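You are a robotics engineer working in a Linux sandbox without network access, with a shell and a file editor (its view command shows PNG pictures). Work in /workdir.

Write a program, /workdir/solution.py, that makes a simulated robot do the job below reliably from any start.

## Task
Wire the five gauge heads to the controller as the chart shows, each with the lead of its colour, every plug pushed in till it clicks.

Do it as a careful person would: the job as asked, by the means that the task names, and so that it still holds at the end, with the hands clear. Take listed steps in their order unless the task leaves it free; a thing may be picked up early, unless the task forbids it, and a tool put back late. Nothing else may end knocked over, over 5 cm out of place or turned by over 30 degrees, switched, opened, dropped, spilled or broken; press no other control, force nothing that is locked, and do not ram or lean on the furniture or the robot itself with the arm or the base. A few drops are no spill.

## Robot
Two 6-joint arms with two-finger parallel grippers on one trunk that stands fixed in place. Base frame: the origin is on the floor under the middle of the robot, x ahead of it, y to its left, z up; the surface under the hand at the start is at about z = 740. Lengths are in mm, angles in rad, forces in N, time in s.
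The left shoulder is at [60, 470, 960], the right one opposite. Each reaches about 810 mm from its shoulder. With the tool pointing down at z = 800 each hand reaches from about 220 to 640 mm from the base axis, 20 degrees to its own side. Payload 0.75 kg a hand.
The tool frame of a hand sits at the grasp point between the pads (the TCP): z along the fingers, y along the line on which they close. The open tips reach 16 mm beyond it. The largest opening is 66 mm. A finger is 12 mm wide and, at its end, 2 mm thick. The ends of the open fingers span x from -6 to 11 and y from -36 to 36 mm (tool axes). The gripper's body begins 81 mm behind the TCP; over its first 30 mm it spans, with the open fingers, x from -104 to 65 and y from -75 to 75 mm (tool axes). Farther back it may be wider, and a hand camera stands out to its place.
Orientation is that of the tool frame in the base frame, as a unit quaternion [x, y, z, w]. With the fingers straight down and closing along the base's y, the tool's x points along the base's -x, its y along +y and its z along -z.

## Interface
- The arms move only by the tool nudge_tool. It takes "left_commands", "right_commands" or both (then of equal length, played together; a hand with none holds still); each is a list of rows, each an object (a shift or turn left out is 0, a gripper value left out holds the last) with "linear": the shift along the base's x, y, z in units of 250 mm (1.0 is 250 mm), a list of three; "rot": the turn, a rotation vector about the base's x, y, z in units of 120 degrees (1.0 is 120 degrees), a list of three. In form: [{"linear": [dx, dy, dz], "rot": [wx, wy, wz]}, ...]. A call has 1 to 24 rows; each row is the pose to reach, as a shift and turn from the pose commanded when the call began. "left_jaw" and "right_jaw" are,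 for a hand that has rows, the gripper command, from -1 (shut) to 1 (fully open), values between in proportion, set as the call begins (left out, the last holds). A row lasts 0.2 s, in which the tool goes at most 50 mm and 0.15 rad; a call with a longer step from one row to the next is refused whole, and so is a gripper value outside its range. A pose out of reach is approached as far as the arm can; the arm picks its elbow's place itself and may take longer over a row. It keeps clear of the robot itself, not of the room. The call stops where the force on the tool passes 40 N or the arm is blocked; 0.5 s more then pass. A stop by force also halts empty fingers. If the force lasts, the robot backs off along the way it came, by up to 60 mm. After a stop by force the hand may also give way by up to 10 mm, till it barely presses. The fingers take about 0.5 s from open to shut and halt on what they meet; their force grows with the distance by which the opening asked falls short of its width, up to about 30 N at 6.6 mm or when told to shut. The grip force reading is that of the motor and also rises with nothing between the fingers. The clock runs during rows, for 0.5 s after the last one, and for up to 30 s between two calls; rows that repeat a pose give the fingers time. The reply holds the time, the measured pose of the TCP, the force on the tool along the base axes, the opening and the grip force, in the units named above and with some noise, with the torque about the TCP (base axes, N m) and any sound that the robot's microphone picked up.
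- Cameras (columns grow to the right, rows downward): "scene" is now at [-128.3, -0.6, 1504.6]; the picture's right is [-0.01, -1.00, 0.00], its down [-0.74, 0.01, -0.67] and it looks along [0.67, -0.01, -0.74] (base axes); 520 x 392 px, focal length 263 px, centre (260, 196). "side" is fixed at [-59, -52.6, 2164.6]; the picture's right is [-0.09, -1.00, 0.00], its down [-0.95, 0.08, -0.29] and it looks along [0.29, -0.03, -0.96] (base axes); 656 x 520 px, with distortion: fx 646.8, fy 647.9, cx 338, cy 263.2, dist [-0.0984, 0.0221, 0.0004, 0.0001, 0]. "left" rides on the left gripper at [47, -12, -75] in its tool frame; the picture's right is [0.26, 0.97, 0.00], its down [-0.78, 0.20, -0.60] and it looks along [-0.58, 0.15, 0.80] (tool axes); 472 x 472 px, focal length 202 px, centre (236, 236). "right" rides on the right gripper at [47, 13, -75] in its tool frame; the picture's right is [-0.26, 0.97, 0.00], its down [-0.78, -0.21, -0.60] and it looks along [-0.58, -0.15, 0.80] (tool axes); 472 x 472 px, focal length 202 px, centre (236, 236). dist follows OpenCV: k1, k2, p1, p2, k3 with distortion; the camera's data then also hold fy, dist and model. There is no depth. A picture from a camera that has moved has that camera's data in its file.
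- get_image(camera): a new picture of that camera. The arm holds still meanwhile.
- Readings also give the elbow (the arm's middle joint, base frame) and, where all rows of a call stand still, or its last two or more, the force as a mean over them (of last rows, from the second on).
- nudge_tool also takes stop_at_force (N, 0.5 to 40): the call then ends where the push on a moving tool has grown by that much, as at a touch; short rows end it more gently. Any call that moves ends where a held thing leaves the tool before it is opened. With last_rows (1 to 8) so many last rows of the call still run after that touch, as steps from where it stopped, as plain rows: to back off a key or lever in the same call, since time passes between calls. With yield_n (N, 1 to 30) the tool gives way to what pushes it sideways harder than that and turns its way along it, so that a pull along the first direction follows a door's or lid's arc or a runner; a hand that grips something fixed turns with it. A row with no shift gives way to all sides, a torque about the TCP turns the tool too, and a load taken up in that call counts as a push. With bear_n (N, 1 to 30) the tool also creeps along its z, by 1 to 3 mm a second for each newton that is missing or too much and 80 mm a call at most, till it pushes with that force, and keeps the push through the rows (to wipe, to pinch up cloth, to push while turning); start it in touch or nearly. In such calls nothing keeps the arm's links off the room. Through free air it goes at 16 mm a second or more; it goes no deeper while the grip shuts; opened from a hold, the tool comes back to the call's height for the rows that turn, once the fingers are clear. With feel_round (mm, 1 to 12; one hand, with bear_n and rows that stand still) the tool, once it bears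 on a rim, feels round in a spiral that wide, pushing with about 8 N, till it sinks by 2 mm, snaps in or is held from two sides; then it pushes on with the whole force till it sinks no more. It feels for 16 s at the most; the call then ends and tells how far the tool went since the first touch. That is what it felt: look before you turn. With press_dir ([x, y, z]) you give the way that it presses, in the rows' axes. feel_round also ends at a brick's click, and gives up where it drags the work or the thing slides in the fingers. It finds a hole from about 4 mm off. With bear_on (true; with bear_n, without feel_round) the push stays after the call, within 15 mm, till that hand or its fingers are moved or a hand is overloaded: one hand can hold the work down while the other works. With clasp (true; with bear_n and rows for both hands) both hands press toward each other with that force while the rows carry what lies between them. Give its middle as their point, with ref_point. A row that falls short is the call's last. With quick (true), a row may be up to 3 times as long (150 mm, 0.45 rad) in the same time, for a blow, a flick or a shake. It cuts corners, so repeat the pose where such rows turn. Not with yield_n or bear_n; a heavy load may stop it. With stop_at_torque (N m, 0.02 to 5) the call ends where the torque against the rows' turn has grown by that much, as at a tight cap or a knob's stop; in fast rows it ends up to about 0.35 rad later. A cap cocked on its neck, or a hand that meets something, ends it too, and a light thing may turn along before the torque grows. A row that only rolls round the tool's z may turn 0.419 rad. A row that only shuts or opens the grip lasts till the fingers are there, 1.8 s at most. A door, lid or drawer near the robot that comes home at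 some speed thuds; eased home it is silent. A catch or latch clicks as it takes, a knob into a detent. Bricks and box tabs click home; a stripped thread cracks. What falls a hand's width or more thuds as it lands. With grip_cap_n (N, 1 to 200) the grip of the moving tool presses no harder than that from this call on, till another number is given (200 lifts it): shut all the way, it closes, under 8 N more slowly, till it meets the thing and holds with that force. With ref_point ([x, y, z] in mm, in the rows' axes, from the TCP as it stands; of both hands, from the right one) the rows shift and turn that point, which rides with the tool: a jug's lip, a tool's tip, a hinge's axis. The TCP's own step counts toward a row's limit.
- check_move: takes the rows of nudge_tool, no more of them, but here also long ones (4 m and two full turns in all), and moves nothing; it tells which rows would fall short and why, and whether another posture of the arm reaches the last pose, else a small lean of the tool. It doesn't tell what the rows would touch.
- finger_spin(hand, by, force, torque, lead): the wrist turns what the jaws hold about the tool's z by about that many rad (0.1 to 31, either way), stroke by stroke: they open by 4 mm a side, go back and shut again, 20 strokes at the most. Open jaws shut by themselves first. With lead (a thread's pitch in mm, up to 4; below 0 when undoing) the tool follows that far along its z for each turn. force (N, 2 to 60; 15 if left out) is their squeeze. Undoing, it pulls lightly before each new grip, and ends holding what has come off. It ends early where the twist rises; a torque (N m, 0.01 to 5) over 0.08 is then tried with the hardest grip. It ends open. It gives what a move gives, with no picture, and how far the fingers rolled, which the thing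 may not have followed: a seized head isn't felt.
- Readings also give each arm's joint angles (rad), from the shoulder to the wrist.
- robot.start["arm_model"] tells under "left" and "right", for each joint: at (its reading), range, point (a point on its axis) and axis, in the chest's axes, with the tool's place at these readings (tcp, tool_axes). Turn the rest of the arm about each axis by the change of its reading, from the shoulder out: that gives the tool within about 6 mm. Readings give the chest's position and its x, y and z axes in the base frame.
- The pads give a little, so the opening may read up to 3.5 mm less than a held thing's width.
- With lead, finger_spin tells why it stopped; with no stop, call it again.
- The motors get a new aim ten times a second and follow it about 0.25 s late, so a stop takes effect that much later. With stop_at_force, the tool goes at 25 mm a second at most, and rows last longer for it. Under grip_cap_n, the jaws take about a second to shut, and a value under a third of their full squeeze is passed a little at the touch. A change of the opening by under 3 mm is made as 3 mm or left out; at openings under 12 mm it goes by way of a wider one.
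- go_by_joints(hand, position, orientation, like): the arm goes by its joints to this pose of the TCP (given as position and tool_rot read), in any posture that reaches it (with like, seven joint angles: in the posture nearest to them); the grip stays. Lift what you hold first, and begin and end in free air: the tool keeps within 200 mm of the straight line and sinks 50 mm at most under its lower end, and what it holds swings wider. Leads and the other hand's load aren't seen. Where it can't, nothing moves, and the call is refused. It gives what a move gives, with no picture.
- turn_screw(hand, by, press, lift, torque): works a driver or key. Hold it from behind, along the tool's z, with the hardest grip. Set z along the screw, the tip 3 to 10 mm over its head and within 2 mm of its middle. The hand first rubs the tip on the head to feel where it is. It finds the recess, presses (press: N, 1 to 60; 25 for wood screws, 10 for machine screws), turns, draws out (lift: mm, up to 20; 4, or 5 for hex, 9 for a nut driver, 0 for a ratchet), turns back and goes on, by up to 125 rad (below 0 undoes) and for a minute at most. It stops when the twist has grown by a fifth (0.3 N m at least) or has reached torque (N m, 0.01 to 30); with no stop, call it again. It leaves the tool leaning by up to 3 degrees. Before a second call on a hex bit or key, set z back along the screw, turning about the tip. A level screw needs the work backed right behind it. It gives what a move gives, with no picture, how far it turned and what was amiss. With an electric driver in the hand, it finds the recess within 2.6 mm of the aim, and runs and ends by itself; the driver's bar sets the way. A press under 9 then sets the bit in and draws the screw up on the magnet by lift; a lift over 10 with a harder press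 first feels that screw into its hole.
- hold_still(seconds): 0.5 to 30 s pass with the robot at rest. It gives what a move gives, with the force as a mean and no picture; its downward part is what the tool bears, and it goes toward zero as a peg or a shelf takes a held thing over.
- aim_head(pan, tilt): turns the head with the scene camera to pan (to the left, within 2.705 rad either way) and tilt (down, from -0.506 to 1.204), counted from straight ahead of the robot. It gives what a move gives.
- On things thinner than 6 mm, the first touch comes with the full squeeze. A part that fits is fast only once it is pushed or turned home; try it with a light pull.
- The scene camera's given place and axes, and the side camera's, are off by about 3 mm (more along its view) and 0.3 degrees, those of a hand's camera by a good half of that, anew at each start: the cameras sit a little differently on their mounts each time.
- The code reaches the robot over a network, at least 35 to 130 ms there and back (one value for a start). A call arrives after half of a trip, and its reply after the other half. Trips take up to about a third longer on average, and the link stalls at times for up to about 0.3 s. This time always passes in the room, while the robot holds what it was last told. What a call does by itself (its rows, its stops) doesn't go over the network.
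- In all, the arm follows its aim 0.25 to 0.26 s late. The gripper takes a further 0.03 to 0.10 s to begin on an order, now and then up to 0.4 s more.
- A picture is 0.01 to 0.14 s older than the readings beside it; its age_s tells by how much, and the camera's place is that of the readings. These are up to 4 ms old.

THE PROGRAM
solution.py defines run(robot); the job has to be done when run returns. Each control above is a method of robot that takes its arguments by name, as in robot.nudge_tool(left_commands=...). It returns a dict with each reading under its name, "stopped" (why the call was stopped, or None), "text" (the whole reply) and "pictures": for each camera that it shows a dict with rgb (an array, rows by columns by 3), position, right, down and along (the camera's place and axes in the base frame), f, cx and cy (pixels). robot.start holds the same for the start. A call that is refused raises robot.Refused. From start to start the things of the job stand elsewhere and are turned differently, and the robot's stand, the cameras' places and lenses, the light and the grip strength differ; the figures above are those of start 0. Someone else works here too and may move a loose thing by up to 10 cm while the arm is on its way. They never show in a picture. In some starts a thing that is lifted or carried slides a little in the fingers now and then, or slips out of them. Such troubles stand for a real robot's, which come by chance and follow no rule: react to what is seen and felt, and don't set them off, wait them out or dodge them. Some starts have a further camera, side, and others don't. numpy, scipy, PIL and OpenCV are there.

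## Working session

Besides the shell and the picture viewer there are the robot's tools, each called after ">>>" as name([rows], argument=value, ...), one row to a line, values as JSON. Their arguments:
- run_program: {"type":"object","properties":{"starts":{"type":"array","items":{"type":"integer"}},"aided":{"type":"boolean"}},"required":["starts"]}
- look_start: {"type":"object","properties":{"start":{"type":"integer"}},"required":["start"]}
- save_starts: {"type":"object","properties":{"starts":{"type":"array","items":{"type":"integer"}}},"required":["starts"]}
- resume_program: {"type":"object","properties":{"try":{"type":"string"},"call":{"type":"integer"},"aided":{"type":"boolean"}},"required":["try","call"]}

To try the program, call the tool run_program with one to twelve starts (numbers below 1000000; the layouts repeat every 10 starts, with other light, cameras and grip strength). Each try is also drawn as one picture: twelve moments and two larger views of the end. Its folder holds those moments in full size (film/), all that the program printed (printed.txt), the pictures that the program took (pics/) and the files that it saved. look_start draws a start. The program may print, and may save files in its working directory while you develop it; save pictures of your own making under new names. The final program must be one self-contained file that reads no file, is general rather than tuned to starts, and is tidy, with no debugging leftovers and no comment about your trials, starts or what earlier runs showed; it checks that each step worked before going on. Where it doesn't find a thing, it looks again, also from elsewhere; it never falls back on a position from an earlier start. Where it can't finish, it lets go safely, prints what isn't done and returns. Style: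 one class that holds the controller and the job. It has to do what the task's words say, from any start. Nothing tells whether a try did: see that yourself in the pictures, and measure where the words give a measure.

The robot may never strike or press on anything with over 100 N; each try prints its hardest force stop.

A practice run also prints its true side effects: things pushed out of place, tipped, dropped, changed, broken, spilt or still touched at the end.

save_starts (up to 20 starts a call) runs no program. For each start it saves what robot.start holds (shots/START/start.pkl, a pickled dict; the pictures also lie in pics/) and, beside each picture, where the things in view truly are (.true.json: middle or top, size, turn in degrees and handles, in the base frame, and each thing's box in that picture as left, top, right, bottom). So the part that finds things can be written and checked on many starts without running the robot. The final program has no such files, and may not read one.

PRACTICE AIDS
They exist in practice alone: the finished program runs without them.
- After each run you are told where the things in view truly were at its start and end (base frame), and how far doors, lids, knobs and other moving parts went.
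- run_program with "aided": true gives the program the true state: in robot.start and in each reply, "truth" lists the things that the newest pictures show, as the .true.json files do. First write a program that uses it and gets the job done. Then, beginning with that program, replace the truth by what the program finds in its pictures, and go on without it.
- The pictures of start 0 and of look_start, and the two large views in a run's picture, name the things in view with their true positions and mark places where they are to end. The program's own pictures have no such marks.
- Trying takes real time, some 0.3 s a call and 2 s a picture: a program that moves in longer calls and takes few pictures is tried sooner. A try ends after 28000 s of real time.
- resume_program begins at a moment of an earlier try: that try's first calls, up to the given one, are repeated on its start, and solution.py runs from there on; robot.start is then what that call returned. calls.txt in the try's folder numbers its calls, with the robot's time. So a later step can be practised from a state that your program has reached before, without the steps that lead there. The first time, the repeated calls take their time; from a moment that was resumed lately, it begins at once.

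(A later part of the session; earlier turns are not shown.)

```bash
cd /workdir; cat src/20_see.py
```

```text
    # -------------------------------------------------------------- the cameras

    @staticmethod
    def camera_pose(picture):
        axes = np.array([picture['right'], picture['down'], picture['along']]).T
        return frame(picture['position'], Rotation.from_matrix(axes).as_matrix())

    def look(self, camera):
        """A new picture with the true pose of its camera and the mask of what no finger hides."""
        if camera in HANDS:
            self.wait()
        picture = self.robot.get_image(camera=camera)['pictures'][camera]
        return self.view_of(camera, picture)

    def view_of(self, camera, picture):
        view = SimpleNamespace(camera=camera, rgb=np.ascontiguousarray(picture['rgb']), f=picture['f'],
                               centre=np.array([picture['cx'], picture['cy']]) - 0.5,
                               pose=self.camera_pose(picture))
        view.free = np.ones(view.rgb.shape[:2], np.uint8)
        if camera in HANDS:
            arm = self.arms[camera]
            read = view.pose @ inverse(arm.mount)
            read[:3, 3] = self.reply[camera + '_position']
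            view.joints = self.solve_joints(camera, read, arm.joints)[0]
            view.tool = self.true_forward(camera, view.joints)[0]
            view.pose = view.tool @ self.mount(camera)
            view.fingers = {side: self.finger_mask(view, side * (arm.width / 2 + 0.3)) for side in (1, -1)}
            view.free -= cv2.dilate(view.fingers[1] | view.fingers[-1], np.ones((5, 5)))
        return view

    def finger_mask(self, view, pad):
        mask = np.zeros(view.rgb.shape[:2], np.uint8)
        rings = [[(x, pad + np.sign(pad) * y, ring[0]) for x in ring[1:3] for y in ring[3:]] for ring in FINGER]
        for lower, upper in zip(rings, rings[1:]):
            corners = project(view, lower + upper, self.mount(view.camera))
            cv2.fillConvexPoly(mask, cv2.convexHull(np.clip(corners, -5000, 5000).round().astype(np.int32)), 1)
        return mask

    # ------------------------------------------------------------------ the rig

    def find_rig(self, view):
        """The rig's place from the head's picture, by its five white gauge heads."""
        marks = [(x, y, 40, .1) for x in (10, 40, 70) for y in range(-100, 101, 20)]
        for y in GAUGES.values():
            marks += [(x, y + d, 30, 1) for x in (5, 15, 30, 45, 54) for d in (-17, 17)]
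            marks += [(x, y + d, 30, 1) for x in (5, 54) for d in (-8, 0, 8)]
            marks += [(0, y + d, z, .8) for z in (-15, 0, 15) for d in (-17, 17)]
            marks += [(x, y + d, z, 0) for x, z in ((0, -35), (0, -48), (-25, -55)) for d in (-17, -8, 0, 8, 17)]
            marks += [(72, y + d, 30, 0) for d in (-17, 17)]
            marks += [(x, y + d, 30, 0) for x in (5, 17, 30, 42, 54) for d in (-35, 35)]
        x, y, z, shade = np.array(marks).T
        shade = (shade - shade.mean()) / np.linalg.norm(shade - shade.mean())
        light = np.sqrt(view.rgb.min(2).astype(np.float32))
        places = grid(np.arange(420, 660, 12.), np.arange(-300, 300, 10.), np.radians(np.arange(-16, 17, 4.)))
        for size in (3, 1, 0):
            cos, sin = np.cos(places[:, 2:]), np.sin(places[:, 2:])
            points = np.stack([places[:, :1] + cos * x - sin * y, places[:, 1:2] + sin * x + cos * y,
                               TABLE + SOCKET_HEIGHT + z + 0 * cos], -1)
            seen = sample(light, project(view, points))
            seen -= seen.mean(1, keepdims=True)
            scores = seen @ shade / (np.linalg.norm(seen, axis=1) + 1e-6)
            best = places[scores.argmax()]
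            places = best + size * grid(*[np.arange(-4, 5)] * 3) * [1, 1, 0.004]
        return np.r_[best[:2], TABLE + SOCKET_HEIGHT, best[2]] if scores.max() > 0.55 else None

    @staticmethod
    def front_picture():
        ink = cv2.imdecode(np.frombuffer(base64.b64decode(FRONT_INK), np.uint8), cv2.IMREAD_GRAYSCALE)
        height, width = ink.shape
        fine = np.full((4 * height, 4 * width), 0.12, np.float32)
        boxes = [(0, -6, 114, 46, .2)] + [(y, 3, 22.6, 27.3, .8) for y in GAUGES.values()]
        boxes += [(y, 0, *box) for y in SOCKETS.values() for box in ((7.4, 5.4, .58), (6.4, 4.4, .03))]
        for y, z, wide, high, shade in boxes:
            edges = np.array([FRONT_TOP - z - high, FRONT_TOP - z + high, FRONT_LEFT - y - wide, FRONT_LEFT - y + wide])
            top, bottom, left, right = np.round((edges * FRONT_SCALE + .5) * 4).astype(int)
            fine[top:bottom, left:right] = shade
        on_gauge = np.abs(FRONT_LEFT - np.arange(width) / FRONT_SCALE) > 130
        plain = cv2.resize(fine, (width, height), interpolation=cv2.INTER_AREA)
        return np.where(ink > 0, np.where(on_gauge, .08, .7), plain).astype(np.float32)

    def match_front(self, view, pose, reach):
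        """For each patch in view, its likeness at all shifts up to reach; pose is in the rig's frame."""
        lens = np.array([[view.f, 0, view.centre[0]], [0, view.f, view.centre[1]], [0, 0, 1]])
        plane = np.array([[0, 0, 0], [-1 / FRONT_SCALE, 0, FRONT_LEFT], [0, -1 / FRONT_SCALE, FRONT_TOP]])
        plane[:, 2] -= pose[:3, 3]
        warp, size = lens @ pose[:3, :3].T @ plane, self.front.shape[::-1]
        grey = cv2.cvtColor(view.rgb, cv2.COLOR_RGB2GRAY).astype(np.float32)
        margin = int(reach * FRONT_SCALE)
        flat = np.pad(cv2.warpPerspective(grey, warp, size, flags=cv2.INTER_CUBIC | cv2.WARP_INVERSE_MAP),
                      margin, 'edge')
        free = cv2.warpPerspective(view.free, warp, size, flags=cv2.INTER_NEAREST | cv2.WARP_INVERSE_MAP)
        matches = []
        for y, z, wide, high in PATCHES:
            point = np.array([0, y, z])
            edges = np.array([FRONT_TOP - z - high, FRONT_TOP - z + high, FRONT_LEFT - y - wide, FRONT_LEFT - y + wide])
            top, bottom, left, right = np.round(edges * FRONT_SCALE).astype(int) + [0, 1, 0, 1]
            pixels = project(view, point + np.array([[0, 0, 0], [0, 1, 0], [0, 0, 1]]), pose)
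            detail = np.linalg.norm(pixels[1:] - pixels[0], axis=1)
            if ((point - pose[:3, 3]) @ pose[:3, 2] < 30 or detail.min() < 0.45
                    or free[top:bottom, left:right].mean() < (0.97 if reach < 5 else 0.3)):
                continue
            blur = 0.75 * FRONT_SCALE / detail
            patch = cv2.GaussianBlur(self.front[top - 9:bottom + 9, left - 9:right + 9], (0, 0), blur[0], None, blur[1])
            around = flat[top:bottom + 2 * margin, left:right + 2 * margin]
            matches.append((point, cv2.matchTemplate(around, patch[9:-9, 9:-9], cv2.TM_CCOEFF_NORMED)))
        return matches

    def front_points(self, view, pose, reach):
        points, pixels, scores = [], [], []
        for point, match in self.match_front(view, pose, reach):
            middle = len(match) // 2
            row, column = np.unravel_index(match.argmax(), match.shape)
            if match[row, column] > 0.62 and 0 < min(row, column) and max(row, column) < 2 * middle:
                shift = [0, column + peak(*match[row, column - 1:column + 2]) - middle,
                         row + peak(*match[row - 1:row + 2, column]) - middle]
                points.append(point)
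                pixels.append(project(view, point - np.array(shift) / FRONT_SCALE, pose))
                scores.append(match[row, column])
        return np.array(points), np.array(pixels), np.array(scores)

    def fit_front(self, view, reach, doubt):
        """The camera's pose in the rig's frame, from the front's lettering and sockets."""
        expected = inverse(self.rig) @ view.pose
        starts, stages = [expected], [(4.5, 1.), (3, .4), (1.7, .25)]
        if reach > 5:
            matches = self.match_front(view, expected, reach)
            if not matches:
                return None
            slack = int(reach / 5 * FRONT_SCALE) * 2 + 1
            votes = sum(cv2.dilate(np.maximum(match, 0) ** 3, np.ones((slack, slack))) for _, match in matches)
            votes, starts = cv2.GaussianBlur(votes, (0, 0), slack / 3), []
            for _ in range(4):
                row, column = np.unravel_index(votes.argmax(), votes.shape)
                starts.append(moved(expected, np.r_[0, column - len(votes) // 2, row - len(votes) // 2] / FRONT_SCALE))
                cv2.circle(votes, (int(column), int(row)), int(7 * FRONT_SCALE), 0, -1)
            stages.insert(0, (min(reach, 8), 2.))
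        best, prior = None, np.linalg.inv(doubt)
        for pose in starts:
            for search, noise in stages:
                points, pixels, scores = self.front_points(view, pose, search)
                if len(points) < 2:
                    break
                for _ in range(6):
                    misses = project(view, points, pose) - pixels
                    weight = 1 / noise / np.sqrt(1 + (misses ** 2).sum(1) / (2 * noise) ** 2)
                    rates = -(pixel_rates(view, points, pose, pose[:3, 3]) * weight[:, None, None]).reshape(-1, 6)
                    rest = (misses * weight[:, None]).ravel()
                    pose = moved(pose, -np.linalg.solve(rates.T @ rates + prior,
                                                        rates.T @ rest + prior @ gap(expected, pose)))
            else:
                good = np.linalg.norm(misses, axis=1) < 0.9
                score = (scores[good] - 0.5).sum()
                if best is None or score > best.score:
                    best = SimpleNamespace(pose=pose, score=score, count=good.sum(), rates=rates, rest=rest,
                                           points=points[good], pixels=pixels[good])
        return best

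    def camera_in_rig(self, hand, joints):
        """Where the model puts a hand's camera in the rig's frame, and how that changes with the errors."""
        tool, rates, load = self.true_forward(hand, joints)
        camera = tool @ self.mount(hand)
        rates[:3] += np.cross(rates[3:].T, camera[:3, 3] - tool[:3, 3]).T
        change = np.zeros((6, len(self.errors)))
        change[:3, :3] = -np.eye(3)
        change[:, 3] = np.r_[np.cross(camera[:3, 3] - self.rig[:3, 3], [0, 0, 1]), 0, 0, -1]
        change[:, 4:8] = rates[:, 1:5] * load
        change[:, self.arms[hand].errors] = np.hstack([rates, np.kron(np.eye(2), tool[:3, :3]), np.eye(6)[:, :3]])
        return inverse(self.rig) @ camera, np.kron(np.eye(2), self.rig[:3, :3].T) @ change

    def calibrate(self):
        """Fit the rig's place and the errors of the arms' readings to all sightings of the rig."""
        for _ in range(4):
            self.rig = frame(self.errors[:3], turn('z', np.degrees(self.errors[3])))
            normal = np.diag(1 / np.maximum(self.spread, 1e-3) ** 2)
            pull = normal @ (self.errors - self.errors_prior)
            for seen in self.sightings:
                pose, change = self.camera_in_rig(seen.hand, seen.joints)
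                rest, rates = seen.rest + seen.rates @ gap(seen.pose, pose), seen.rates @ change
                seen.misfit = np.linalg.norm(rest)
                weight = 1 / (1 + (seen.misfit / 6) ** 2) if seen.settled else 1
                normal, pull = normal + weight * rates.T @ rates, pull + weight * rates.T @ rest
            self.errors = self.errors - np.linalg.solve(normal, pull)
        self.rig = frame(self.errors[:3], turn('z', np.degrees(self.errors[3])))
        self.doubt = np.linalg.inv(normal)
        for seen in self.sightings:
            seen.settled = True

    def sight_rig(self, view, least=4):
        """Find the rig in a hand's picture and learn from it. Gives the rig's pose as that picture shows it."""
        hand = view.camera
        change = self.camera_in_rig(hand, view.joints)[1]
        scatter = np.diag([.35] * 3 + [.0015] * 3) ** 2
        doubt = change @ self.doubt @ change.T + 4 * scatter
        blur = np.sqrt(np.trace(doubt[:3, :3]) + 130 ** 2 * np.trace(doubt[3:, 3:]))
        fit = self.fit_front(view, min(2 * blur, 30), doubt)
        if fit is None or fit.count < least:
            return None
        basis, rates = np.linalg.qr(fit.rates)
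        whiten = np.linalg.inv(np.linalg.cholesky(np.eye(len(rates)) + rates @ scatter @ rates.T))
        self.sightings.append(SimpleNamespace(hand=hand, joints=view.joints, pose=fit.pose, settled=False,
                                              rates=whiten @ rates, rest=whiten @ basis.T @ fit.rest))
        self.calibrate()
        view.tool = self.true_forward(hand, view.joints)[0]
        view.pose, view.front = view.tool @ self.mount(hand), fit
        return view.pose @ inverse(fit.pose)

    # ---------------------------------------------------------------- the plugs

    @staticmethod
    def plug_model():
        """Points whose convex hulls are a plug's body, its boot, its cable's start and its nose's top."""
        corner = np.array([d for d in grid(*[[0, .4, 1, 2.4]] * 3) if d.max() > 2] + [np.ones(3)])
        corner = BODY - 2.1 + 2.1 * corner / np.linalg.norm(corner, axis=1)[:, None]
        angles = np.arange(24) * np.pi / 12

        def ring(x, radius):
            return np.c_[np.full(24, x), radius * np.cos(angles), radius * np.sin(angles)]

        return [(corner * grid(*[[-1, 1]] * 3)[:, None]).reshape(-1, 3), np.r_[ring(-15, 5.05), ring(-27, 2.85)],
                np.r_[ring(-27, 4), ring(-41, 7)], grid([BODY[0], TIP], [-5.95, 5.95], [3.95])]

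    @staticmethod
    def likeness(rgb, colour):
        """How much each pixel looks like a lead of this colour, from 0 to 1."""
        smooth = cv2.GaussianBlur(rgb.astype(np.float32), (0, 0), 0.6)
        red, green, blue = smooth.transpose(2, 0, 1)
        light = smooth.max(2) + 14
        if colour == 'red':
            like = (red - np.maximum(green, blue) - 1.2 * np.maximum(green - blue, 0)) / light / 0.45
        elif colour == 'green':
            like = (green - np.maximum(red, blue)) / light / 0.28
        elif colour == 'blue':
            like = (blue - np.maximum(red, green * 1.1)) / light / 0.25
        elif colour == 'yellow':
            like = (np.minimum(red, green * 1.25) - blue - 0.15 * light) / light / 0.45
        else:
            like = (smooth.min(2) - 60) / 90 - 3 * np.maximum(np.ptp(smooth, axis=2) / light - 0.22, 0)
        return np.clip(like, 0, 1)

    def outline(self, view, plug):
        """Points of a plug's outline in a picture: in its own frame, their pixels, normals and part."""
        hulls = []
        for part in self.plug_parts:
            pixels = project(view, apply(plug, part))
            order = cv2.convexHull(pixels.astype(np.float32), returnPoints=False)[:, 0]
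            hulls.append((part[order], pixels[order]))
        found = []
        for index in (0, 1, 3):
            points, pixels = hulls[index]
            edges = np.roll(pixels, -1, 0) - pixels
            lengths = np.linalg.norm(edges, axis=1) + 1e-9
            ends = np.r_[0, np.cumsum(lengths)]
            along = np.linspace(0, ends[-1], int(np.clip(ends[-1] / 1.5, 8, 120)) + 2)[1:-1]
            edge = np.searchsorted(ends, along) - 1
            share = ((along - ends[edge]) / lengths[edge])[:, None]
            points = points[edge] + (np.roll(points, -1, 0) - points)[edge] * share
            normals = edges[edge][:, ::-1] * [1, -1] / lengths[edge, None]
            spots = pixels[edge] + edges[edge] * share
            normals *= np.sign(((spots - pixels.mean(0)) * normals).sum(1))[:, None]
            keep = np.ones(len(spots), bool)
            for other, (_, hull) in enumerate(hulls):
                if other != index and (index, other) != (0, 3):
                    hull = hull.astype(np.float32)
                    keep &= [cv2.pointPolygonTest(hull, spot, True) < -1.2 for spot in spots.tolist()]
            found.append((points[keep], spots[keep], normals[keep], np.full(keep.sum(), index)))
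        return [np.concatenate(column) for column in zip(*found)]

    @staticmethod
    def find_edges(image, spots, normals, reach):
        """Along each normal, the offset and strength of the best edge: a fall, or any change of colour."""
        offsets = np.arange(-reach - 2, reach + 2.01, 0.25)
        profiles = sample(image, spots[:, None] + normals[:, None] * offsets[:, None])
        slope = 4 * gaussian_filter1d(profiles, 2.4, axis=1, order=1)
        slope = -slope if slope.ndim == 2 else np.linalg.norm(slope, axis=2)
        merit = slope * np.exp(-0.5 * (offsets / reach / 1.2) ** 2)
        merit[:, :8] = merit[:, -8:] = -1
        merit[:, 1:-1][(slope[:, 1:-1] < slope[:, :-2]) | (slope[:, 1:-1] < slope[:, 2:])] = -1
        rows, best = np.arange(len(spots)), np.clip(merit.argmax(1), 1, len(offsets) - 2)
        fine = peak(slope[rows, best - 1], slope[rows, best], slope[rows, best + 1])
        return offsets[best] + 0.25 * fine, np.where(merit[rows, best] > 0, slope[rows, best], 0)

    def fit_plug(self, view, like, expected, spread, free, start=None, reaches=(8, 5, 3, 2)):
        """Fit a plug's outline to a picture; spread is how far it may be from the expected pose, in its axes."""
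        axes = np.kron(np.eye(2), expected[:3, :3])
        prior = axes @ np.diag(1 / np.square(spread)) @ axes.T
        plug, colours = expected if start is None else start, view.rgb.astype(np.float32)
        for reach in (*reaches, 1.2, 1.2):
            points, spots, normals, parts = self.outline(view, plug)
            if len(spots) < 8:
                return None
            visible = sample(free.astype(np.float32), spots[None])[0] > 0.99
            if reach > 1.5:
                offsets, strength = self.find_edges(like, spots, normals, reach)
                use, noise = visible & (strength > 0.08) & (parts < 3), reach / 5
            else:
                offsets, strength = self.find_edges(colours, spots, normals, reach)
                use, noise = visible & (strength > 9), 0.25
            if use.sum() < 8:
                return None
            points, targets, normals = points[use], (spots + normals * offsets[:, None])[use], normals[use]
            for _ in range(3):
                placed = apply(plug, points)
                misses = ((project(view, placed) - targets) * normals).sum(1)
                rates = (pixel_rates(view, placed, view.pose, plug[:3, 3]) * normals[..., None]).sum(1)
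                weight = 1 / (1 + (misses / noise / 1.5) ** 2) / noise ** 2 / 3
                normal = rates.T @ (rates * weight[:, None]) + prior
                plug = moved(plug, -np.linalg.solve(normal, rates.T @ (weight * misses) + prior @ gap(expected, plug)))
        agree = (np.abs(misses) < 0.6) & (parts[use] < 3)
        return SimpleNamespace(pose=plug, quality=agree.sum() / max(1, (visible & (parts < 3)).sum()),
                               shown=visible[parts < 3].mean(), doubt=np.linalg.inv(normal), edges=targets)
```

```bash
cd /workdir; cat build.py dev.py ecommon.py e9.py; for s in 2 5 8; do echo == $s; tail -22 runs/011_start$s/log.txt; done
```

```text
import sys,glob,base64,cv2,textwrap
ink=cv2.imread('ink.png',0); b=base64.b64encode(cv2.imencode('.png',(ink>0).astype('uint8')*255,[cv2.IMWRITE_PNG_BILEVEL,1,cv2.IMWRITE_PNG_COMPRESSION,9])[1]).decode()
txt=''.join(open(f).read() for f in sorted(glob.glob('src/*.py')))
txt=txt.replace('@INK@','(\n'+'\n'.join("    '"+l+"'" for l in textwrap.wrap(b,108))+')')
open('core.py','w').write(txt)
extra=''.join('\n\n'+open(f).read() for f in sys.argv[1:])
open('solution.py','w').write(txt+extra)
import pickle, time, traceback
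np.set_printoptions(precision=2, suppress=True, linewidth=200)
def show(p):
    return f"{np.round(p[:3,3],1)} {np.round(Rotation.from_matrix(p[:3,:3]).as_euler('ZYX',degrees=True),1)}"
class Dev(Wiring):
    def __init__(s, robot):
        s.f=open('log.txt','w'); s.views=[]; s.calls=[]; s.n=0; s.truth=robot.start.get('truth'); s.t0=time.time()
        super().__init__(robot)
    def say(s,*a):
        print(f"[{s.n} t{s.reply['clock']:.0f} r{time.time()-s.t0:.0f}]",*a,file=s.f); s.f.flush()
    def call(s,control,**k):
        n=len(s.heard); super().call(control,**k); s.n+=1
        s.calls.append((s.n,control,k,{a:b for a,b in s.reply.items() if a not in('pictures','truth','text')},{h:s.arms[h].joints.copy() for h in HANDS}))
        if s.reply['stopped']: s.say('STOP',s.reply['stopped'])
        if 'reach' in s.reply['text']: s.say('REACH',s.reply['text'][:300])
        if s.heard[n:]: s.say('HEARD',s.heard[n:])
    def look(s,cam):
        if cam in HANDS: s.wait()
        r=s.robot.get_image(camera=cam); s.n+=1; s.truth=r.get('truth')
        v=s.view_of(cam,r['pictures'][cam]); v.n=s.n; s.views.append(v); return v
    def sight_rig(s,view,least=4):
        before=inverse(s.rig)@view.pose
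        r=super().sight_rig(view,least)
        if r is None: s.say('rig NOT seen',view.camera)
        else:
            g=gap(before,view.front.pose); s.say('rig',view.camera,'n',view.front.count,'score %.1f'%view.front.score,'jump',g[:3],np.degrees(g[3:]),'misfit %.1f'%s.sightings[-1].misfit,'local-global',(r[:3,3]-s.rig[:3,3]))
        return r
    def save(s):
        for v in s.views:
            for k in('free','fingers','rgb'): v.__dict__.pop(k,None)
        pickle.dump(dict(views=s.views,calls=s.calls,errors=s.errors,sightings=s.sightings,arms=s.arms,rig=s.rig),open('dump.pkl','wb'))
def setup(w,hands=HANDS):
    for h in HANDS: w.recover(h); w.go(h,tool_frame([330,430*SIDE[h],950],0,10))
    w.errors[:4]=w.errors_prior[:4]=w.find_rig(w.look('scene')); w.calibrate(); w.say('coarse',w.errors[:4])
    for h in hands:
        s=SIDE[h]; y0=w.rig[1,3]; far=y0+(240 if s>0 else -200)
        for x,y,z,yaw,tilt in [(-110,(far+30*s)/2,880,0,20),(-90,far,860,0,25),(-60,far-40*s,830,-30*s,35),(-60,60*s,830,30*s,35),(-50,20*s,825,0,40),(-80,far-80*s,850,60*s,15)]:
            ok=w.go(h,tool_frame([w.rig[0,3]+x,y,z],yaw,tilt)); w.sight_rig(w.look(h))
        w.go(h,tool_frame([330,430*s,950],0,10))
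    e=w.errors; w.say('rig',e[:4],'sag',np.degrees(e[4:8]))
    for h in HANDS:
        a=e[w.arms[h].errors]; w.say(h,np.degrees(a[:6]),a[6:9],np.degrees(a[9:12]),a[12:])
def plugs(w,col):
    return [frame(np.array(t['centre'],float),turn('z',t['yaw']+90))@frame([-2.6,0,0]) for t in w.truth if t['name']==col+' gauge plug']
def held(w,h,v,col,exp):
    near=-SIDE[h]; free=1-cv2.dilate(v.fingers[near],np.ones((5,5)))
    f=w.fit_plug(v,w.likeness(v.rgb,col),v.tool@exp,[4,1.5,3,.02,.1,.02],free); v.fit=f
    rel=inverse(v.tool)@f.pose
    w.say('held q%.2f'%f.quality,show(tool_frame([0,0,0],0,35)@rel),'sd',np.sqrt(np.diag(f.doubt))[:3])
    return rel

def status(w,h,rel,tag):
    tip=w.tool(h)@rel@frame([TIP,0,0]); g=gap(w.sock,tip); a=w.arms[h]
    w.say(tag,'tip',g[:3],np.degrees(g[3:]).round(1),'F',w.reply[h+'_wrist_force'],'lag',((a.aim-a.joints)*1000).round(0)); return g
def pick(w,h,col,plug):
    G=tool_frame([-5,0,12.5],0,35)
    w.go(h,moved(plug@G,[0,0,110]),opening=50); w.go(h,moved(plug@G,[0,0,40])); v=w.look(h)
    f=w.fit_plug(v,w.likeness(v.rgb,col),plug,[8,8,4,.03,.05,.1],v.free,reaches=(14,8,5,3,2)); v.fit=f; w.say('table',show(plug),'fit',show(f.pose),f.quality)
    plug=frame(np.r_[f.pose[:2,3],747],turn('z',heading(f.pose)))
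    w.go(h,moved(plug@G,[0,0,14]),opening=34); w.go(h,plug@G,pace=6,within=1.2); w.say('down',gap(plug@G,w.tool(h)),w.reply[h+'_wrist_force'])
    rel=inverse(w.tool(h))@plug; rel[1,3]=0
    w.say('grip',w.grip(h,0)); held(w,h,w.look(h),col,rel); w.go(h,moved(w.tool(h),[0,0,70])); return held(w,h,w.look(h),col,rel)
def run(robot):
    w=Dev(robot)
    try:
        h='left'; arm=w.arms[h]; setup(w,[h]); w.look('scene')
        col,plug=min([(c,p) for c in('red','green','yellow','blue') for p in plugs(w,c) if p[1,3]>100],key=lambda a:abs(a[1][0,3]-370)+abs(a[1][1,3]-250)*.5)
        rel0=rel=pick(w,h,col,plug); name='C'
        w.sock=w.rig@frame([0,SOCKETS[name],0]); at=lambda x,y=0,z=0:w.sock@frame([x-TIP,y,z])@inverse(rel)
        w.go(h,at(-70,0,30))
        for x,z in [(-35,25),(-28,0)]:
            w.go(h,at(x,0,z),within=3); v=w.look(h); r=w.sight_rig(v); rel=held(w,h,v,col,rel0)
            if r is not None: w.sock=r@frame([0,SOCKETS[name],0])
        def approach(y,z,xs,log=False):
            w.go(h,at(xs[0],y,z),pace=4); lag=arm.aim-arm.joints
            for x in xs[1:]:
                w.aim_at(h,w.joints_for(h,at(x,y,z))+lag); lag=lag+.65*(arm.aim-arm.joints-lag)
                if log: status(w,h,rel,'  app')
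            return lag
        def force_dir():
            T,J,_=w.true_forward(h,arm.joints); tip=(T@rel@frame([TIP,0,0]))[:3,3]
            return (J[0]+np.cross(J[3:].T,tip-T[:3,3])[:,0])/1000/np.array([220,220,340,600,600,600])
        lag=approach(6,0,[-18,-14,-10,-7,-5,-3.5,-2,-.5,1],True); status(w,h,rel,'miss'); base=arm.aim.copy(); c=force_dir(); w.say('c',c*1e4)
        for F in (5,10,15):
            w.aim_at(h,base+F*c); g=status(w,h,rel,f'F{F}')
        xc=g[0]; v=w.look(h); w.sight_rig(v); held(w,h,v,col,rel0)
        rng=np.random.default_rng(int(robot.start['pictures']['scene']['f']*10))
        offs=[(0,0),(0,1),(0,-1),(1,0),(-1,0),(0,2),(0,-2),(2,0),(-2,0),(1.4,1.4),(-1.4,-1.4),(0,3),(0,-3),(0,0)]
        for k,(y,z) in enumerate(offs):
            w.go(h,moved(w.tool(h),[-22,0,0]),pace=6); v=w.look(h); w.sight_rig(v); rel=held(w,h,v,col,rel0)
            lag=approach(y,z,xc+np.array([-13,-9.5,-6.5,-3.5,-1]),k==0); g0=status(w,h,rel,'before')
            w.aim_at(h,w.joints_for(h,at(xc+2,y,z))+lag); g1=status(w,h,rel,'  in')
            w.aim_at(h,w.joints_for(h,at(xc+4,y,z))+lag); g2=status(w,h,rel,'  in')
            w.say('TRIAL',(y,z),'at',g0[1:3],g1[1:3],'depth %.1f'%(g2[0]-xc),g2[1:3])
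        F=0; g=g2; n=len(w.heard)
        for k in range(14):
            w.aim_at(h,w.joints_for(h,at(min(g[0],xc+11)+2,0,0))+lag+F*c); g1=status(w,h,rel,f'push F{F}')
            if g1[0]-g[0]<.8: F+=5
            g=g1
            if len(w.heard)>n or w.reply['stopped'] or F>35: w.say(w.reply['text'][:200]); break
        v=w.look(h); w.sight_rig(v); rel2=held(w,h,v,col,rel); status(w,h,rel2,'end'); w.say([t for t in w.truth if t['name']==col+' gauge plug'])
        w.recover(h); w.grip(h,30); w.go(h,moved(w.tool(h),[-10,0,40])); v=w.look(h); w.say([t for t in w.truth if t['name']==col+' gauge plug'])
    except Exception: w.say(traceback.format_exc()); print('ERR')
    w.save()
== 2
[205 t199 r540] push F10 tip [ 4.86 -1.    0.72] [-0.4  0.1  0.2] F [-20.1, 14.4, 3.5] lag [-17. -12. -17. -11.  -3.  -0.]
[206 t200 r542] push F10 tip [ 5.36 -0.98  0.84] [-0.5  0.2  0.3] F [-21.9, 13.6, 4.7] lag [-20.  -7. -24. -14.  -2.  -4.]
[207 t201 r545] push F15 tip [ 5.9  -1.04  0.57] [-0.5  0.4  0.2] F [-24.8, 13.2, 3.3] lag [-27. -10. -26. -20.  -2.   3.]
[208 t202 r547] push F20 tip [ 6.95 -1.1   0.75] [-0.7  0.4  0.6] F [-30.7, 16.8, 3.4] lag [-34. -15. -25. -23.  -5.  -1.]
[209 t202 r549] push F20 tip [ 9.78 -0.91  0.77] [-0.8  0.3  0.7] F [-23.7, 10.7, 2.4] lag [-32. -17. -21. -22.  -5.  -2.]
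[210 t203 r551] push F20 tip [10.98 -0.71  0.9 ] [-0.7  0.2  0.7] F [-25.4, 12.1, 3.1] lag [-32. -17. -22. -20.  -5.  -3.]
[211 t204 r553] push F20 tip [11.05 -0.69  0.82] [-0.7  0.2  0.7] F [-25.2, 11.3, 2.8] lag [-32. -17. -22. -20.  -5.  -3.]
[212 t205 r555] push F25 tip [11.25 -0.83  0.67] [-0.6  0.4  0.4] F [-30.1, 14.0, 3.9] lag [-38. -20. -23. -28.  -5.   9.]
[213 t206 r557] push F30 tip [11.4  -0.9   0.67] [-0.8  0.5  0.6] F [-30.6, 10.1, 2.3] lag [-46. -23. -25. -31.  -5.   8.]
[214 t206 r559] push F35 tip [11.47 -0.99  0.62] [-0.8  0.6  0.6] F [-32.0, 8.3, 1.0] lag [-53. -26. -27. -36.  -6.  11.]
[214 t206 r559] clock: 206.5
left_position: [501.4, 120.1, 805.1]
left_tool_rot: [-0.016, 0.96, 0.021, 0.279]
left_wrist_force: [-32.0, 8.3, 1.0]
left_moment: [0.1, 0.04, -0.27]
left_grip_width: 14.9
left_gripper_for
[216 t208 r564] rig left n 8 score 3.5 jump [-0.46  0.58 -0.03] [0.08 0.09 0.01] misfit 2.1 local-global [ 0.45 -0.51  0.34]
[216 t208 r564] held q0.80 [  4.6   0.1 -12.1] [-0.7  0.8 -0.6] sd [0.42 0.12 0.26]
[216 t208 r564] end tip [12.63 -0.79 -0.68] [0.  2.2 0.4] F [-29.9, 3.1, 1.9] lag [-53. -26. -27. -38.  -6.  11.]
[216 t208 r564] [{'name': 'green gauge plug', 'centre': [503.0, 110.0, 795.0], 'size': [16.0, 14.0, 53.0], 'yaw': -89.0, 'tilt': 89, 'foot_top_z': [788.0, 803.0]}, {'name': 'green gauge plug', 'centre': [371.0, -307.0, 747.0], 'size': [16.0, 14.0, 53.0], 'yaw': 178.0, 'tilt': 90, 'foot_top_z': [740.0, 754.0]}]
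[221 t213 r574] [{'name': 'green gauge plug', 'centre': [502.0, 110.0, 795.0], 'size': [16.0, 14.0, 53.0], 'yaw': -90.0, 'tilt': 89, 'foot_top_z': [788.0, 803.0]}, {'name': 'green gauge plug', 'centre': [371.0, -307.0, 747.0], 'size': [16.0, 14.0, 53.0], 'yaw': 178.0, 'tilt': 90, 'foot_top_z': [740.0, 754.0]}]
== 5
[202 t195 r525] push F5 tip [ 0.97 -0.01  0.24] [-0.2  0.4 -0. ] F [-15.1, 12.3, 4.1] lag [-13.  -5. -18.  -8.   0.  -1.]
[203 t195 r528] push F10 tip [ 3.68 -0.04  0.39] [-0.5  0.5  0.2] F [-16.0, 11.9, 1.0] lag [-17. -11. -11. -18.  -2.   6.]
[204 t196 r530] push F10 tip [ 5.09 -0.2   0.14] [-0.5  0.7  0.3] F [-19.9, 14.4, 3.8] lag [-19. -10. -12. -22.  -4.   7.]
[205 t197 r532] push F10 tip [ 5.58 -0.44  0.15] [-0.6  0.7  0.4] F [-21.6, 15.4, 3.9] lag [-20.  -9. -14. -24.  -4.   4.]
[206 t198 r534] push F15 tip [ 5.93 -0.53  0.03] [-0.8  0.7  0.7] F [-23.1, 11.5, 4.5] lag [-29. -12. -18. -23.  -5.  -4.]
[207 t198 r536] push F20 tip [ 6.52 -0.51 -0.04] [-0.6  0.7  0.5] F [-25.2, 11.4, 2.7] lag [-37. -15. -21. -23.  -5.   1.]
[208 t199 r538] push F25 tip [ 6.69 -0.52  0.01] [-0.7  0.8  0.5] F [-28.2, 10.3, 3.6] lag [-45. -16. -25. -27.  -4.   1.]
[209 t200 r541] push F30 tip [10.55 -0.23  0.18] [-0.9  0.6  0.5] F [-26.6, 7.3, -0.2] lag [-46. -23. -21. -30.   0.   8.]
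[210 t201 r543] push F30 tip [10.77 -0.26  0.1 ] [-0.9  0.8  0.4] F [-30.8, 12.0, 0.1] lag [-48. -20. -25. -32.  -0.   8.]
[211 t202 r545] push F35 tip [10.87 -0.24  0.08] [-0.9  0.9  0.5] F [-33.7, 13.4, 0.5] lag [-56. -23. -26. -36.  -3.  10.]
[211 t202 r545] clock: 201.6
left_position: [500.6, 104.5, 807.8]
left_tool_rot: [0.03, 0.952, 0.028, 0.304]
left_wrist_force: [-33.7, 13.4, 0.5]
left_moment: [-0.07, 0.09, -0.46]
left_grip_width: 14.9
left_gripper_f
[213 t203 r549] rig left n 8 score 3.5 jump [0.14 0.53 0.09] [0.01 0.11 0.06] misfit 1.6 local-global [-0.19 -0.53  0.13]
[213 t203 r549] held q0.81 [  3.6  -0.6 -11.6] [-0.8 -0.9 -0.3] sd [0.37 0.11 0.24]
[213 t203 r549] end tip [10.86 -0.18  0.  ] [-0.4  0.7  0.4] F [-34.8, 12.9, 1.4] lag [-56. -24. -25. -37.  -4.  10.]
[213 t203 r549] [{'name': 'red gauge plug', 'centre': [503.0, 110.0, 795.0], 'size': [16.0, 14.0, 53.0], 'yaw': -89.0, 'tilt': 90, 'foot_top_z': [788.0, 802.0]}, {'name': 'red gauge plug', 'centre': [374.0, -358.0, 747.0], 'size': [16.0, 14.0, 53.0], 'yaw': -174.0, 'tilt': 90, 'foot_top_z': [740.0, 754.0]}]
[218 t207 r559] [{'name': 'red gauge plug', 'centre': [503.0, 110.0, 795.0], 'size': [16.0, 14.0, 53.0], 'yaw': -90.0, 'tilt': 90, 'foot_top_z': [788.0, 802.0]}, {'name': 'red gauge plug', 'centre': [374.0, -358.0, 747.0], 'size': [16.0, 14.0, 53.0], 'yaw': -174.0, 'tilt': 90, 'foot_top_z': [740.0, 754.0]}]
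== 8
[203 t210 r570] push F5 tip [ 5.22 -0.52 -0.05] [-0.1  0.4  0.3] F [-23.0, 16.9, 4.3] lag [-13.  -7. -19. -13.  -5.  -2.]
[204 t210 r572] push F10 tip [ 5.68 -0.59  0.07] [-0.   0.5  0.6] F [-18.0, 7.7, 3.5] lag [-21. -12. -16. -17. -13.  -3.]
[205 t211 r575] push F15 tip [ 6.12 -0.56  0.12] [-0.3  0.5  0.7] F [-23.0, 10.4, 4.8] lag [-29. -13. -23. -18.  -9.  -6.]
[206 t212 r577] push F20 tip [ 6.67 -0.56  0.1 ] [-0.4  0.6  0.8] F [-29.0, 15.2, 3.3] lag [-35. -15. -26. -25.  -8.  -1.]
[207 t213 r580] push F25 tip [ 9.56 -0.12 -0.01] [-0.8  0.5  0.9] F [-24.1, 9.7, -0.7] lag [-39. -20. -27. -25.  -2.  -4.]
[208 t214 r583] push F25 tip [10.99 -0.17 -0.01] [-0.9  0.4  0.9] F [-31.7, 14.0, -0.5] lag [-40. -17. -33. -21.   2. -11.]
[209 t215 r584] push F25 tip [11.09 -0.14 -0.01] [-0.8  0.4  0.9] F [-30.0, 12.5, 0.0] lag [-40. -18. -32. -22.   0.  -9.]
[210 t216 r587] push F30 tip [11.12 -0.13 -0.05] [-0.6  0.8  0.6] F [-36.2, 16.3, -0.8] lag [-46. -22. -29. -35.  -7.  10.]
[211 t217 r590] STOP stopped (left hand): the force on the tool passed its limit at 40 N (the readings are from after the stop); the commanded pose is now the measured one
[211 t217 r590] push F35 tip [10.99 -0.09  0.08] [-0.5  0.8  0.9] F [-0.2, 0.7, 0.3] lag [-56. -26. -29. -36. -14.   6.]
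[211 t217 r590] clock: 216.7
left_position: [496.8, 118.0, 806.2]
left_tool_rot: [-0.049, 0.972, -0.015, 0.229]
left_wrist_force: [-0.2, 0.7, 0.3]
left_moment: [-0.29, -0.16, -0.1]
left_grip_width: 14.8
left_gripper_
[213 t218 r594] rig left n 7 score 2.7 jump [ 0.04  0.17 -0.08] [ 0.02 -0.02 -0.01] misfit 0.6 local-global [-0.05 -0.13  0.09]
[213 t218 r594] held q0.85 [  4.9   0.1 -12.5] [-0.5 -5.1  0.3] sd [0.36 0.12 0.29]
[213 t218 r594] end tip [10.79 -0.24  0.3 ] [0.2 0.9 0.5] F [-0.3, 0.7, 0.5] lag [-56. -26. -29. -36. -15.   9.]
[213 t218 r594] [{'name': 'green gauge plug', 'centre': [503.0, 110.0, 795.0], 'size': [16.0, 14.0, 53.0], 'yaw': -89.0, 'tilt': 89, 'foot_top_z': [788.0, 803.0]}, {'name': 'green gauge plug', 'centre': [359.0, -238.0, 747.0], 'size': [16.0, 14.0, 53.0], 'yaw': 177.0, 'tilt': 90, 'foot_top_z': [740.0, 754.0]}]
[218 t222 r604] [{'name': 'green gauge plug', 'centre': [502.0, 110.0, 795.0], 'size': [16.0, 14.0, 53.0], 'yaw': -90.0, 'tilt': 89, 'foot_top_z': [788.0, 802.0]}, {'name': 'green gauge plug', 'centre': [359.0, -238.0, 747.0], 'size': [16.0, 14.0, 53.0], 'yaw': 177.0, 'tilt': 90, 'foot_top_z': [740.0, 754.0]}]
```

```bash
cd /workdir; ls runs/011_start2 | head -30; tail -22 runs/011_start2/calls.txt | cut -c1-300; python - <<'E'
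import pickle,sys
sys.path.insert(0,'.')
for s in (2,5,8):
    d=pickle.load(open(f'runs/011_start{s}/dump.pkl','rb'))
    keys=set()
    for c in d['calls']:
        k=set(c[3])-keys
        if k and keys: print(s,c[0],{a:c[3][a] for a in k})
        keys|=set(c[3])
    print(keys)
E
grep -il "click" runs/011_start*/* 2>/dev/null; cat runs/011_start2/printed.txt
```

```text
calls.txt
dump.pkl
film
film.png
log.txt
pics
printed.txt
solution.py
200 195.3 s go_by_joints
201 196.0 s go_by_joints
202 196.8 s go_by_joints
203 197.6 s go_by_joints
204 198.4 s go_by_joints
205 199.3 s go_by_joints
206 200.1 s go_by_joints
207 200.9 s go_by_joints
208 201.7 s go_by_joints
209 202.4 s go_by_joints
210 203.2 s go_by_joints
211 204.0 s go_by_joints
212 204.8 s go_by_joints
213 205.6 s go_by_joints
214 206.5 s go_by_joints
215 207.5 s hold_still
216 207.6 s get_image
217 208.6 s go_by_joints
218 210.6 s nudge_tool
219 211.5 s nudge_tool
220 212.8 s hold_still
221 212.9 s get_image
2 2 {"left joints allow a turn about the tool's z of": [3.142, -2.793]}
2 4 {"right joints allow a turn about the tool's z of": [2.793, -3.142]}
2 7 {'right_mean force': [9.19, 2.46, 1.39], 'left_mean force': [-9.9, 13.17, 0.72]}
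2 209 {'heard': 'snap'}
{'head pan, tilt', 'right_grip_width', 'heard', 'right_elbow', 'clock', 'right_moment', 'left_moment', 'left_elbow', 'stopped', 'right_wrist_force', 'right_position', 'left_tool_rot', 'left_gripper_force', 'right_joint angles', 'chest position', 'left_mean force', 'right_tool_rot', 'chest axes', 'left_wrist_force', "right joints allow a turn about the tool's z of", 'left_grip_width', 'right_mean force', 'left_position', 'left_joint angles', 'right_gripper_force', "left joints allow a turn about the tool's z of"}
5 2 {"left joints allow a turn about the tool's z of": [3.142, -2.793]}
5 4 {"right joints allow a turn about the tool's z of": [2.793, -3.142]}
5 7 {'right_mean force': [10.4, 2.94, 0.8], 'left_mean force': [-9.11, 12.89, 0.13]}
5 209 {'heard': 'snap'}
{'head pan, tilt', 'right_grip_width', 'heard', 'right_elbow', 'clock', 'right_moment', 'left_moment', 'left_elbow', 'stopped', 'right_wrist_force', 'right_position', 'left_tool_rot', 'left_gripper_force', 'right_joint angles', 'chest position', 'left_mean force', 'right_tool_rot', 'chest axes', 'left_wrist_force', "right joints allow a turn about the tool's z of", 'left_grip_width', 'right_mean force', 'left_position', 'left_joint angles', 'right_gripper_force', "left joints allow a turn about the tool's z of"}
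8 2 {"left joints allow a turn about the tool's z of": [3.142, -2.793]}
8 4 {"right joints allow a turn about the tool's z of": [2.793, -3.142]}
8 7 {'right_mean force': [11.41, 2.98, 1.08], 'left_mean force': [-10.18, 14.8, -0.51]}
8 207 {'heard': 'snap'}
8 211 {'stopped (left hand)': 'the force on the tool passed its limit at 40 N (the readings are from after the stop); the commanded pose is now the measured one', 'stops so far': '1, the hardest at 40 N'}
{'head pan, tilt', 'right_grip_width', 'heard', 'right_elbow', 'clock', 'right_moment', 'left_moment', 'left_elbow', 'stopped', 'right_wrist_force', 'right_position', 'left_tool_rot', 'left_gripper_force', 'right_joint angles', 'chest position', 'left_mean force', 'right_tool_rot', 'stops so far', 'chest axes', 'left_wrist_force', "right joints allow a turn about the tool's z of", 'left_grip_width', 'stopped (left hand)', 'right_mean force', 'left_position', 'left_joint angles', 'right_gripper_force', "left joints allow a turn about the tool's z of"}
runs/011_start2/solution.py
runs/011_start5/solution.py
runs/011_start8/solution.py
```

```bash
cd /workdir
cat tools.py viewrun.py; ls shots/0 shots/0/pics; python - <<'E'
import cv2,numpy as np,glob
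ims=[]
for s in range(10):
    f=glob.glob(f'shots/{s}/pics/*side.png') or glob.glob(f'shots/{s+10}/pics/*side.png')
    print(s,f)
E
```

```text
import cv2, numpy as np, pickle, json, glob, os
def mont(ims, cols, out, scale=1, labels=None):
    ims=[cv2.imread(i) if isinstance(i,str) else i for i in ims]
    if scale!=1: ims=[cv2.resize(i,None,fx=scale,fy=scale,interpolation=cv2.INTER_CUBIC if scale>1 else cv2.INTER_AREA) for i in ims]
    h=max(i.shape[0] for i in ims); w=max(i.shape[1] for i in ims)
    rows=(len(ims)+cols-1)//cols
    M=np.zeros((rows*h,cols*w,3),np.uint8)
    for k,i in enumerate(ims):
        if i.ndim==2: i=cv2.cvtColor(i,cv2.COLOR_GRAY2BGR)
        i=i.copy()
        if labels: cv2.putText(i,str(labels[k]),(3,14),0,0.5,(0,255,255),1)
        M[(k//cols)*h:(k//cols)*h+i.shape[0],(k%cols)*w:(k%cols)*w+i.shape[1]]=i
    cv2.imwrite(out,M)
import sys
from tools import *
from core import *
run=sys.argv[1]; D=pickle.load(open(f'runs/{run}/dump.pkl','rb')); sel=[int(a) for a in sys.argv[4:]]; Z=float(sys.argv[2]); half=int(sys.argv[3]); ims=[];lab=[]
w=Wiring.__new__(Wiring); w.plug_parts=w.plug_model()
FS=[f for f in sorted(glob.glob(f'runs/{run}/pics/*.png')) if '/000_' not in f][-len(D['views']):]
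for v,f in zip(D['views'],FS):
    if v.n not in sel: continue
    im=cv2.imread(f); fit=getattr(v,'fit',None)
    u=project(v,fit.pose[:3,3]).astype(int) if fit is not None and half<200 else np.array([236,236]) if half>=200 else np.array([236,185])
    im=cv2.getRectSubPix(im,(2*half+1,2*half+1),tuple(map(float,u))); im=cv2.resize(im,None,fx=Z,fy=Z,interpolation=cv2.INTER_CUBIC)
    dot=lambda q,c,r=1:cv2.circle(im,tuple(((q-u+half+.5)*Z-.5).round().astype(int)),r,c,-1)
    if fit is not None:
        for q in w.outline(v,fit.pose)[1]: dot(q,(255,0,255))
        if Z>3:
            for q in fit.edges: dot(q,(255,255,0))
    if hasattr(v,'front'):
        for q in v.front.pixels: dot(q,(0,255,0),3)
    if v.camera!='scene':
        P=v.front.pose if hasattr(v,'front') else inverse(D['rig'])@v.pose
        for y in SOCKETS.values():
            c=np.array([(0,y+a,b) for a,b in[(-6.4,-4.4),(6.4,-4.4),(6.4,4.4),(-6.4,4.4)]])
            if (c[0]-P[:3,3])@P[:3,2]>20: cv2.polylines(im,[((project(v,c,P)-u+half+.5)*Z-.5).round().astype(np.int32)],True,(0,255,255),1)
        im=im[::-1,::-1].copy()
    ims.append(im); lab.append(v.n)
mont(ims,min(len(ims),max(1,int(1900//ims[0].shape[1]))),'tmp/a.png',1,lab)
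shots/0:
pics
start.pkl

shots/0/pics:
000_left.json
000_left.png
000_left.true.json
000_right.json
000_right.png
000_right.true.json
000_scene.json
000_scene.png
000_scene.true.json
000_side.json
000_side.png
000_side.true.json
0 ['shots/0/pics/000_side.png']
1 ['shots/1/pics/000_side.png']
2 ['shots/2/pics/000_side.png']
3 ['shots/3/pics/000_side.png']
4 ['shots/4/pics/000_side.png']
5 ['shots/5/pics/000_side.png']
6 ['shots/6/pics/000_side.png']
7 ['shots/7/pics/000_side.png']
8 ['shots/8/pics/000_side.png']
9 ['shots/9/pics/000_side.png']
```

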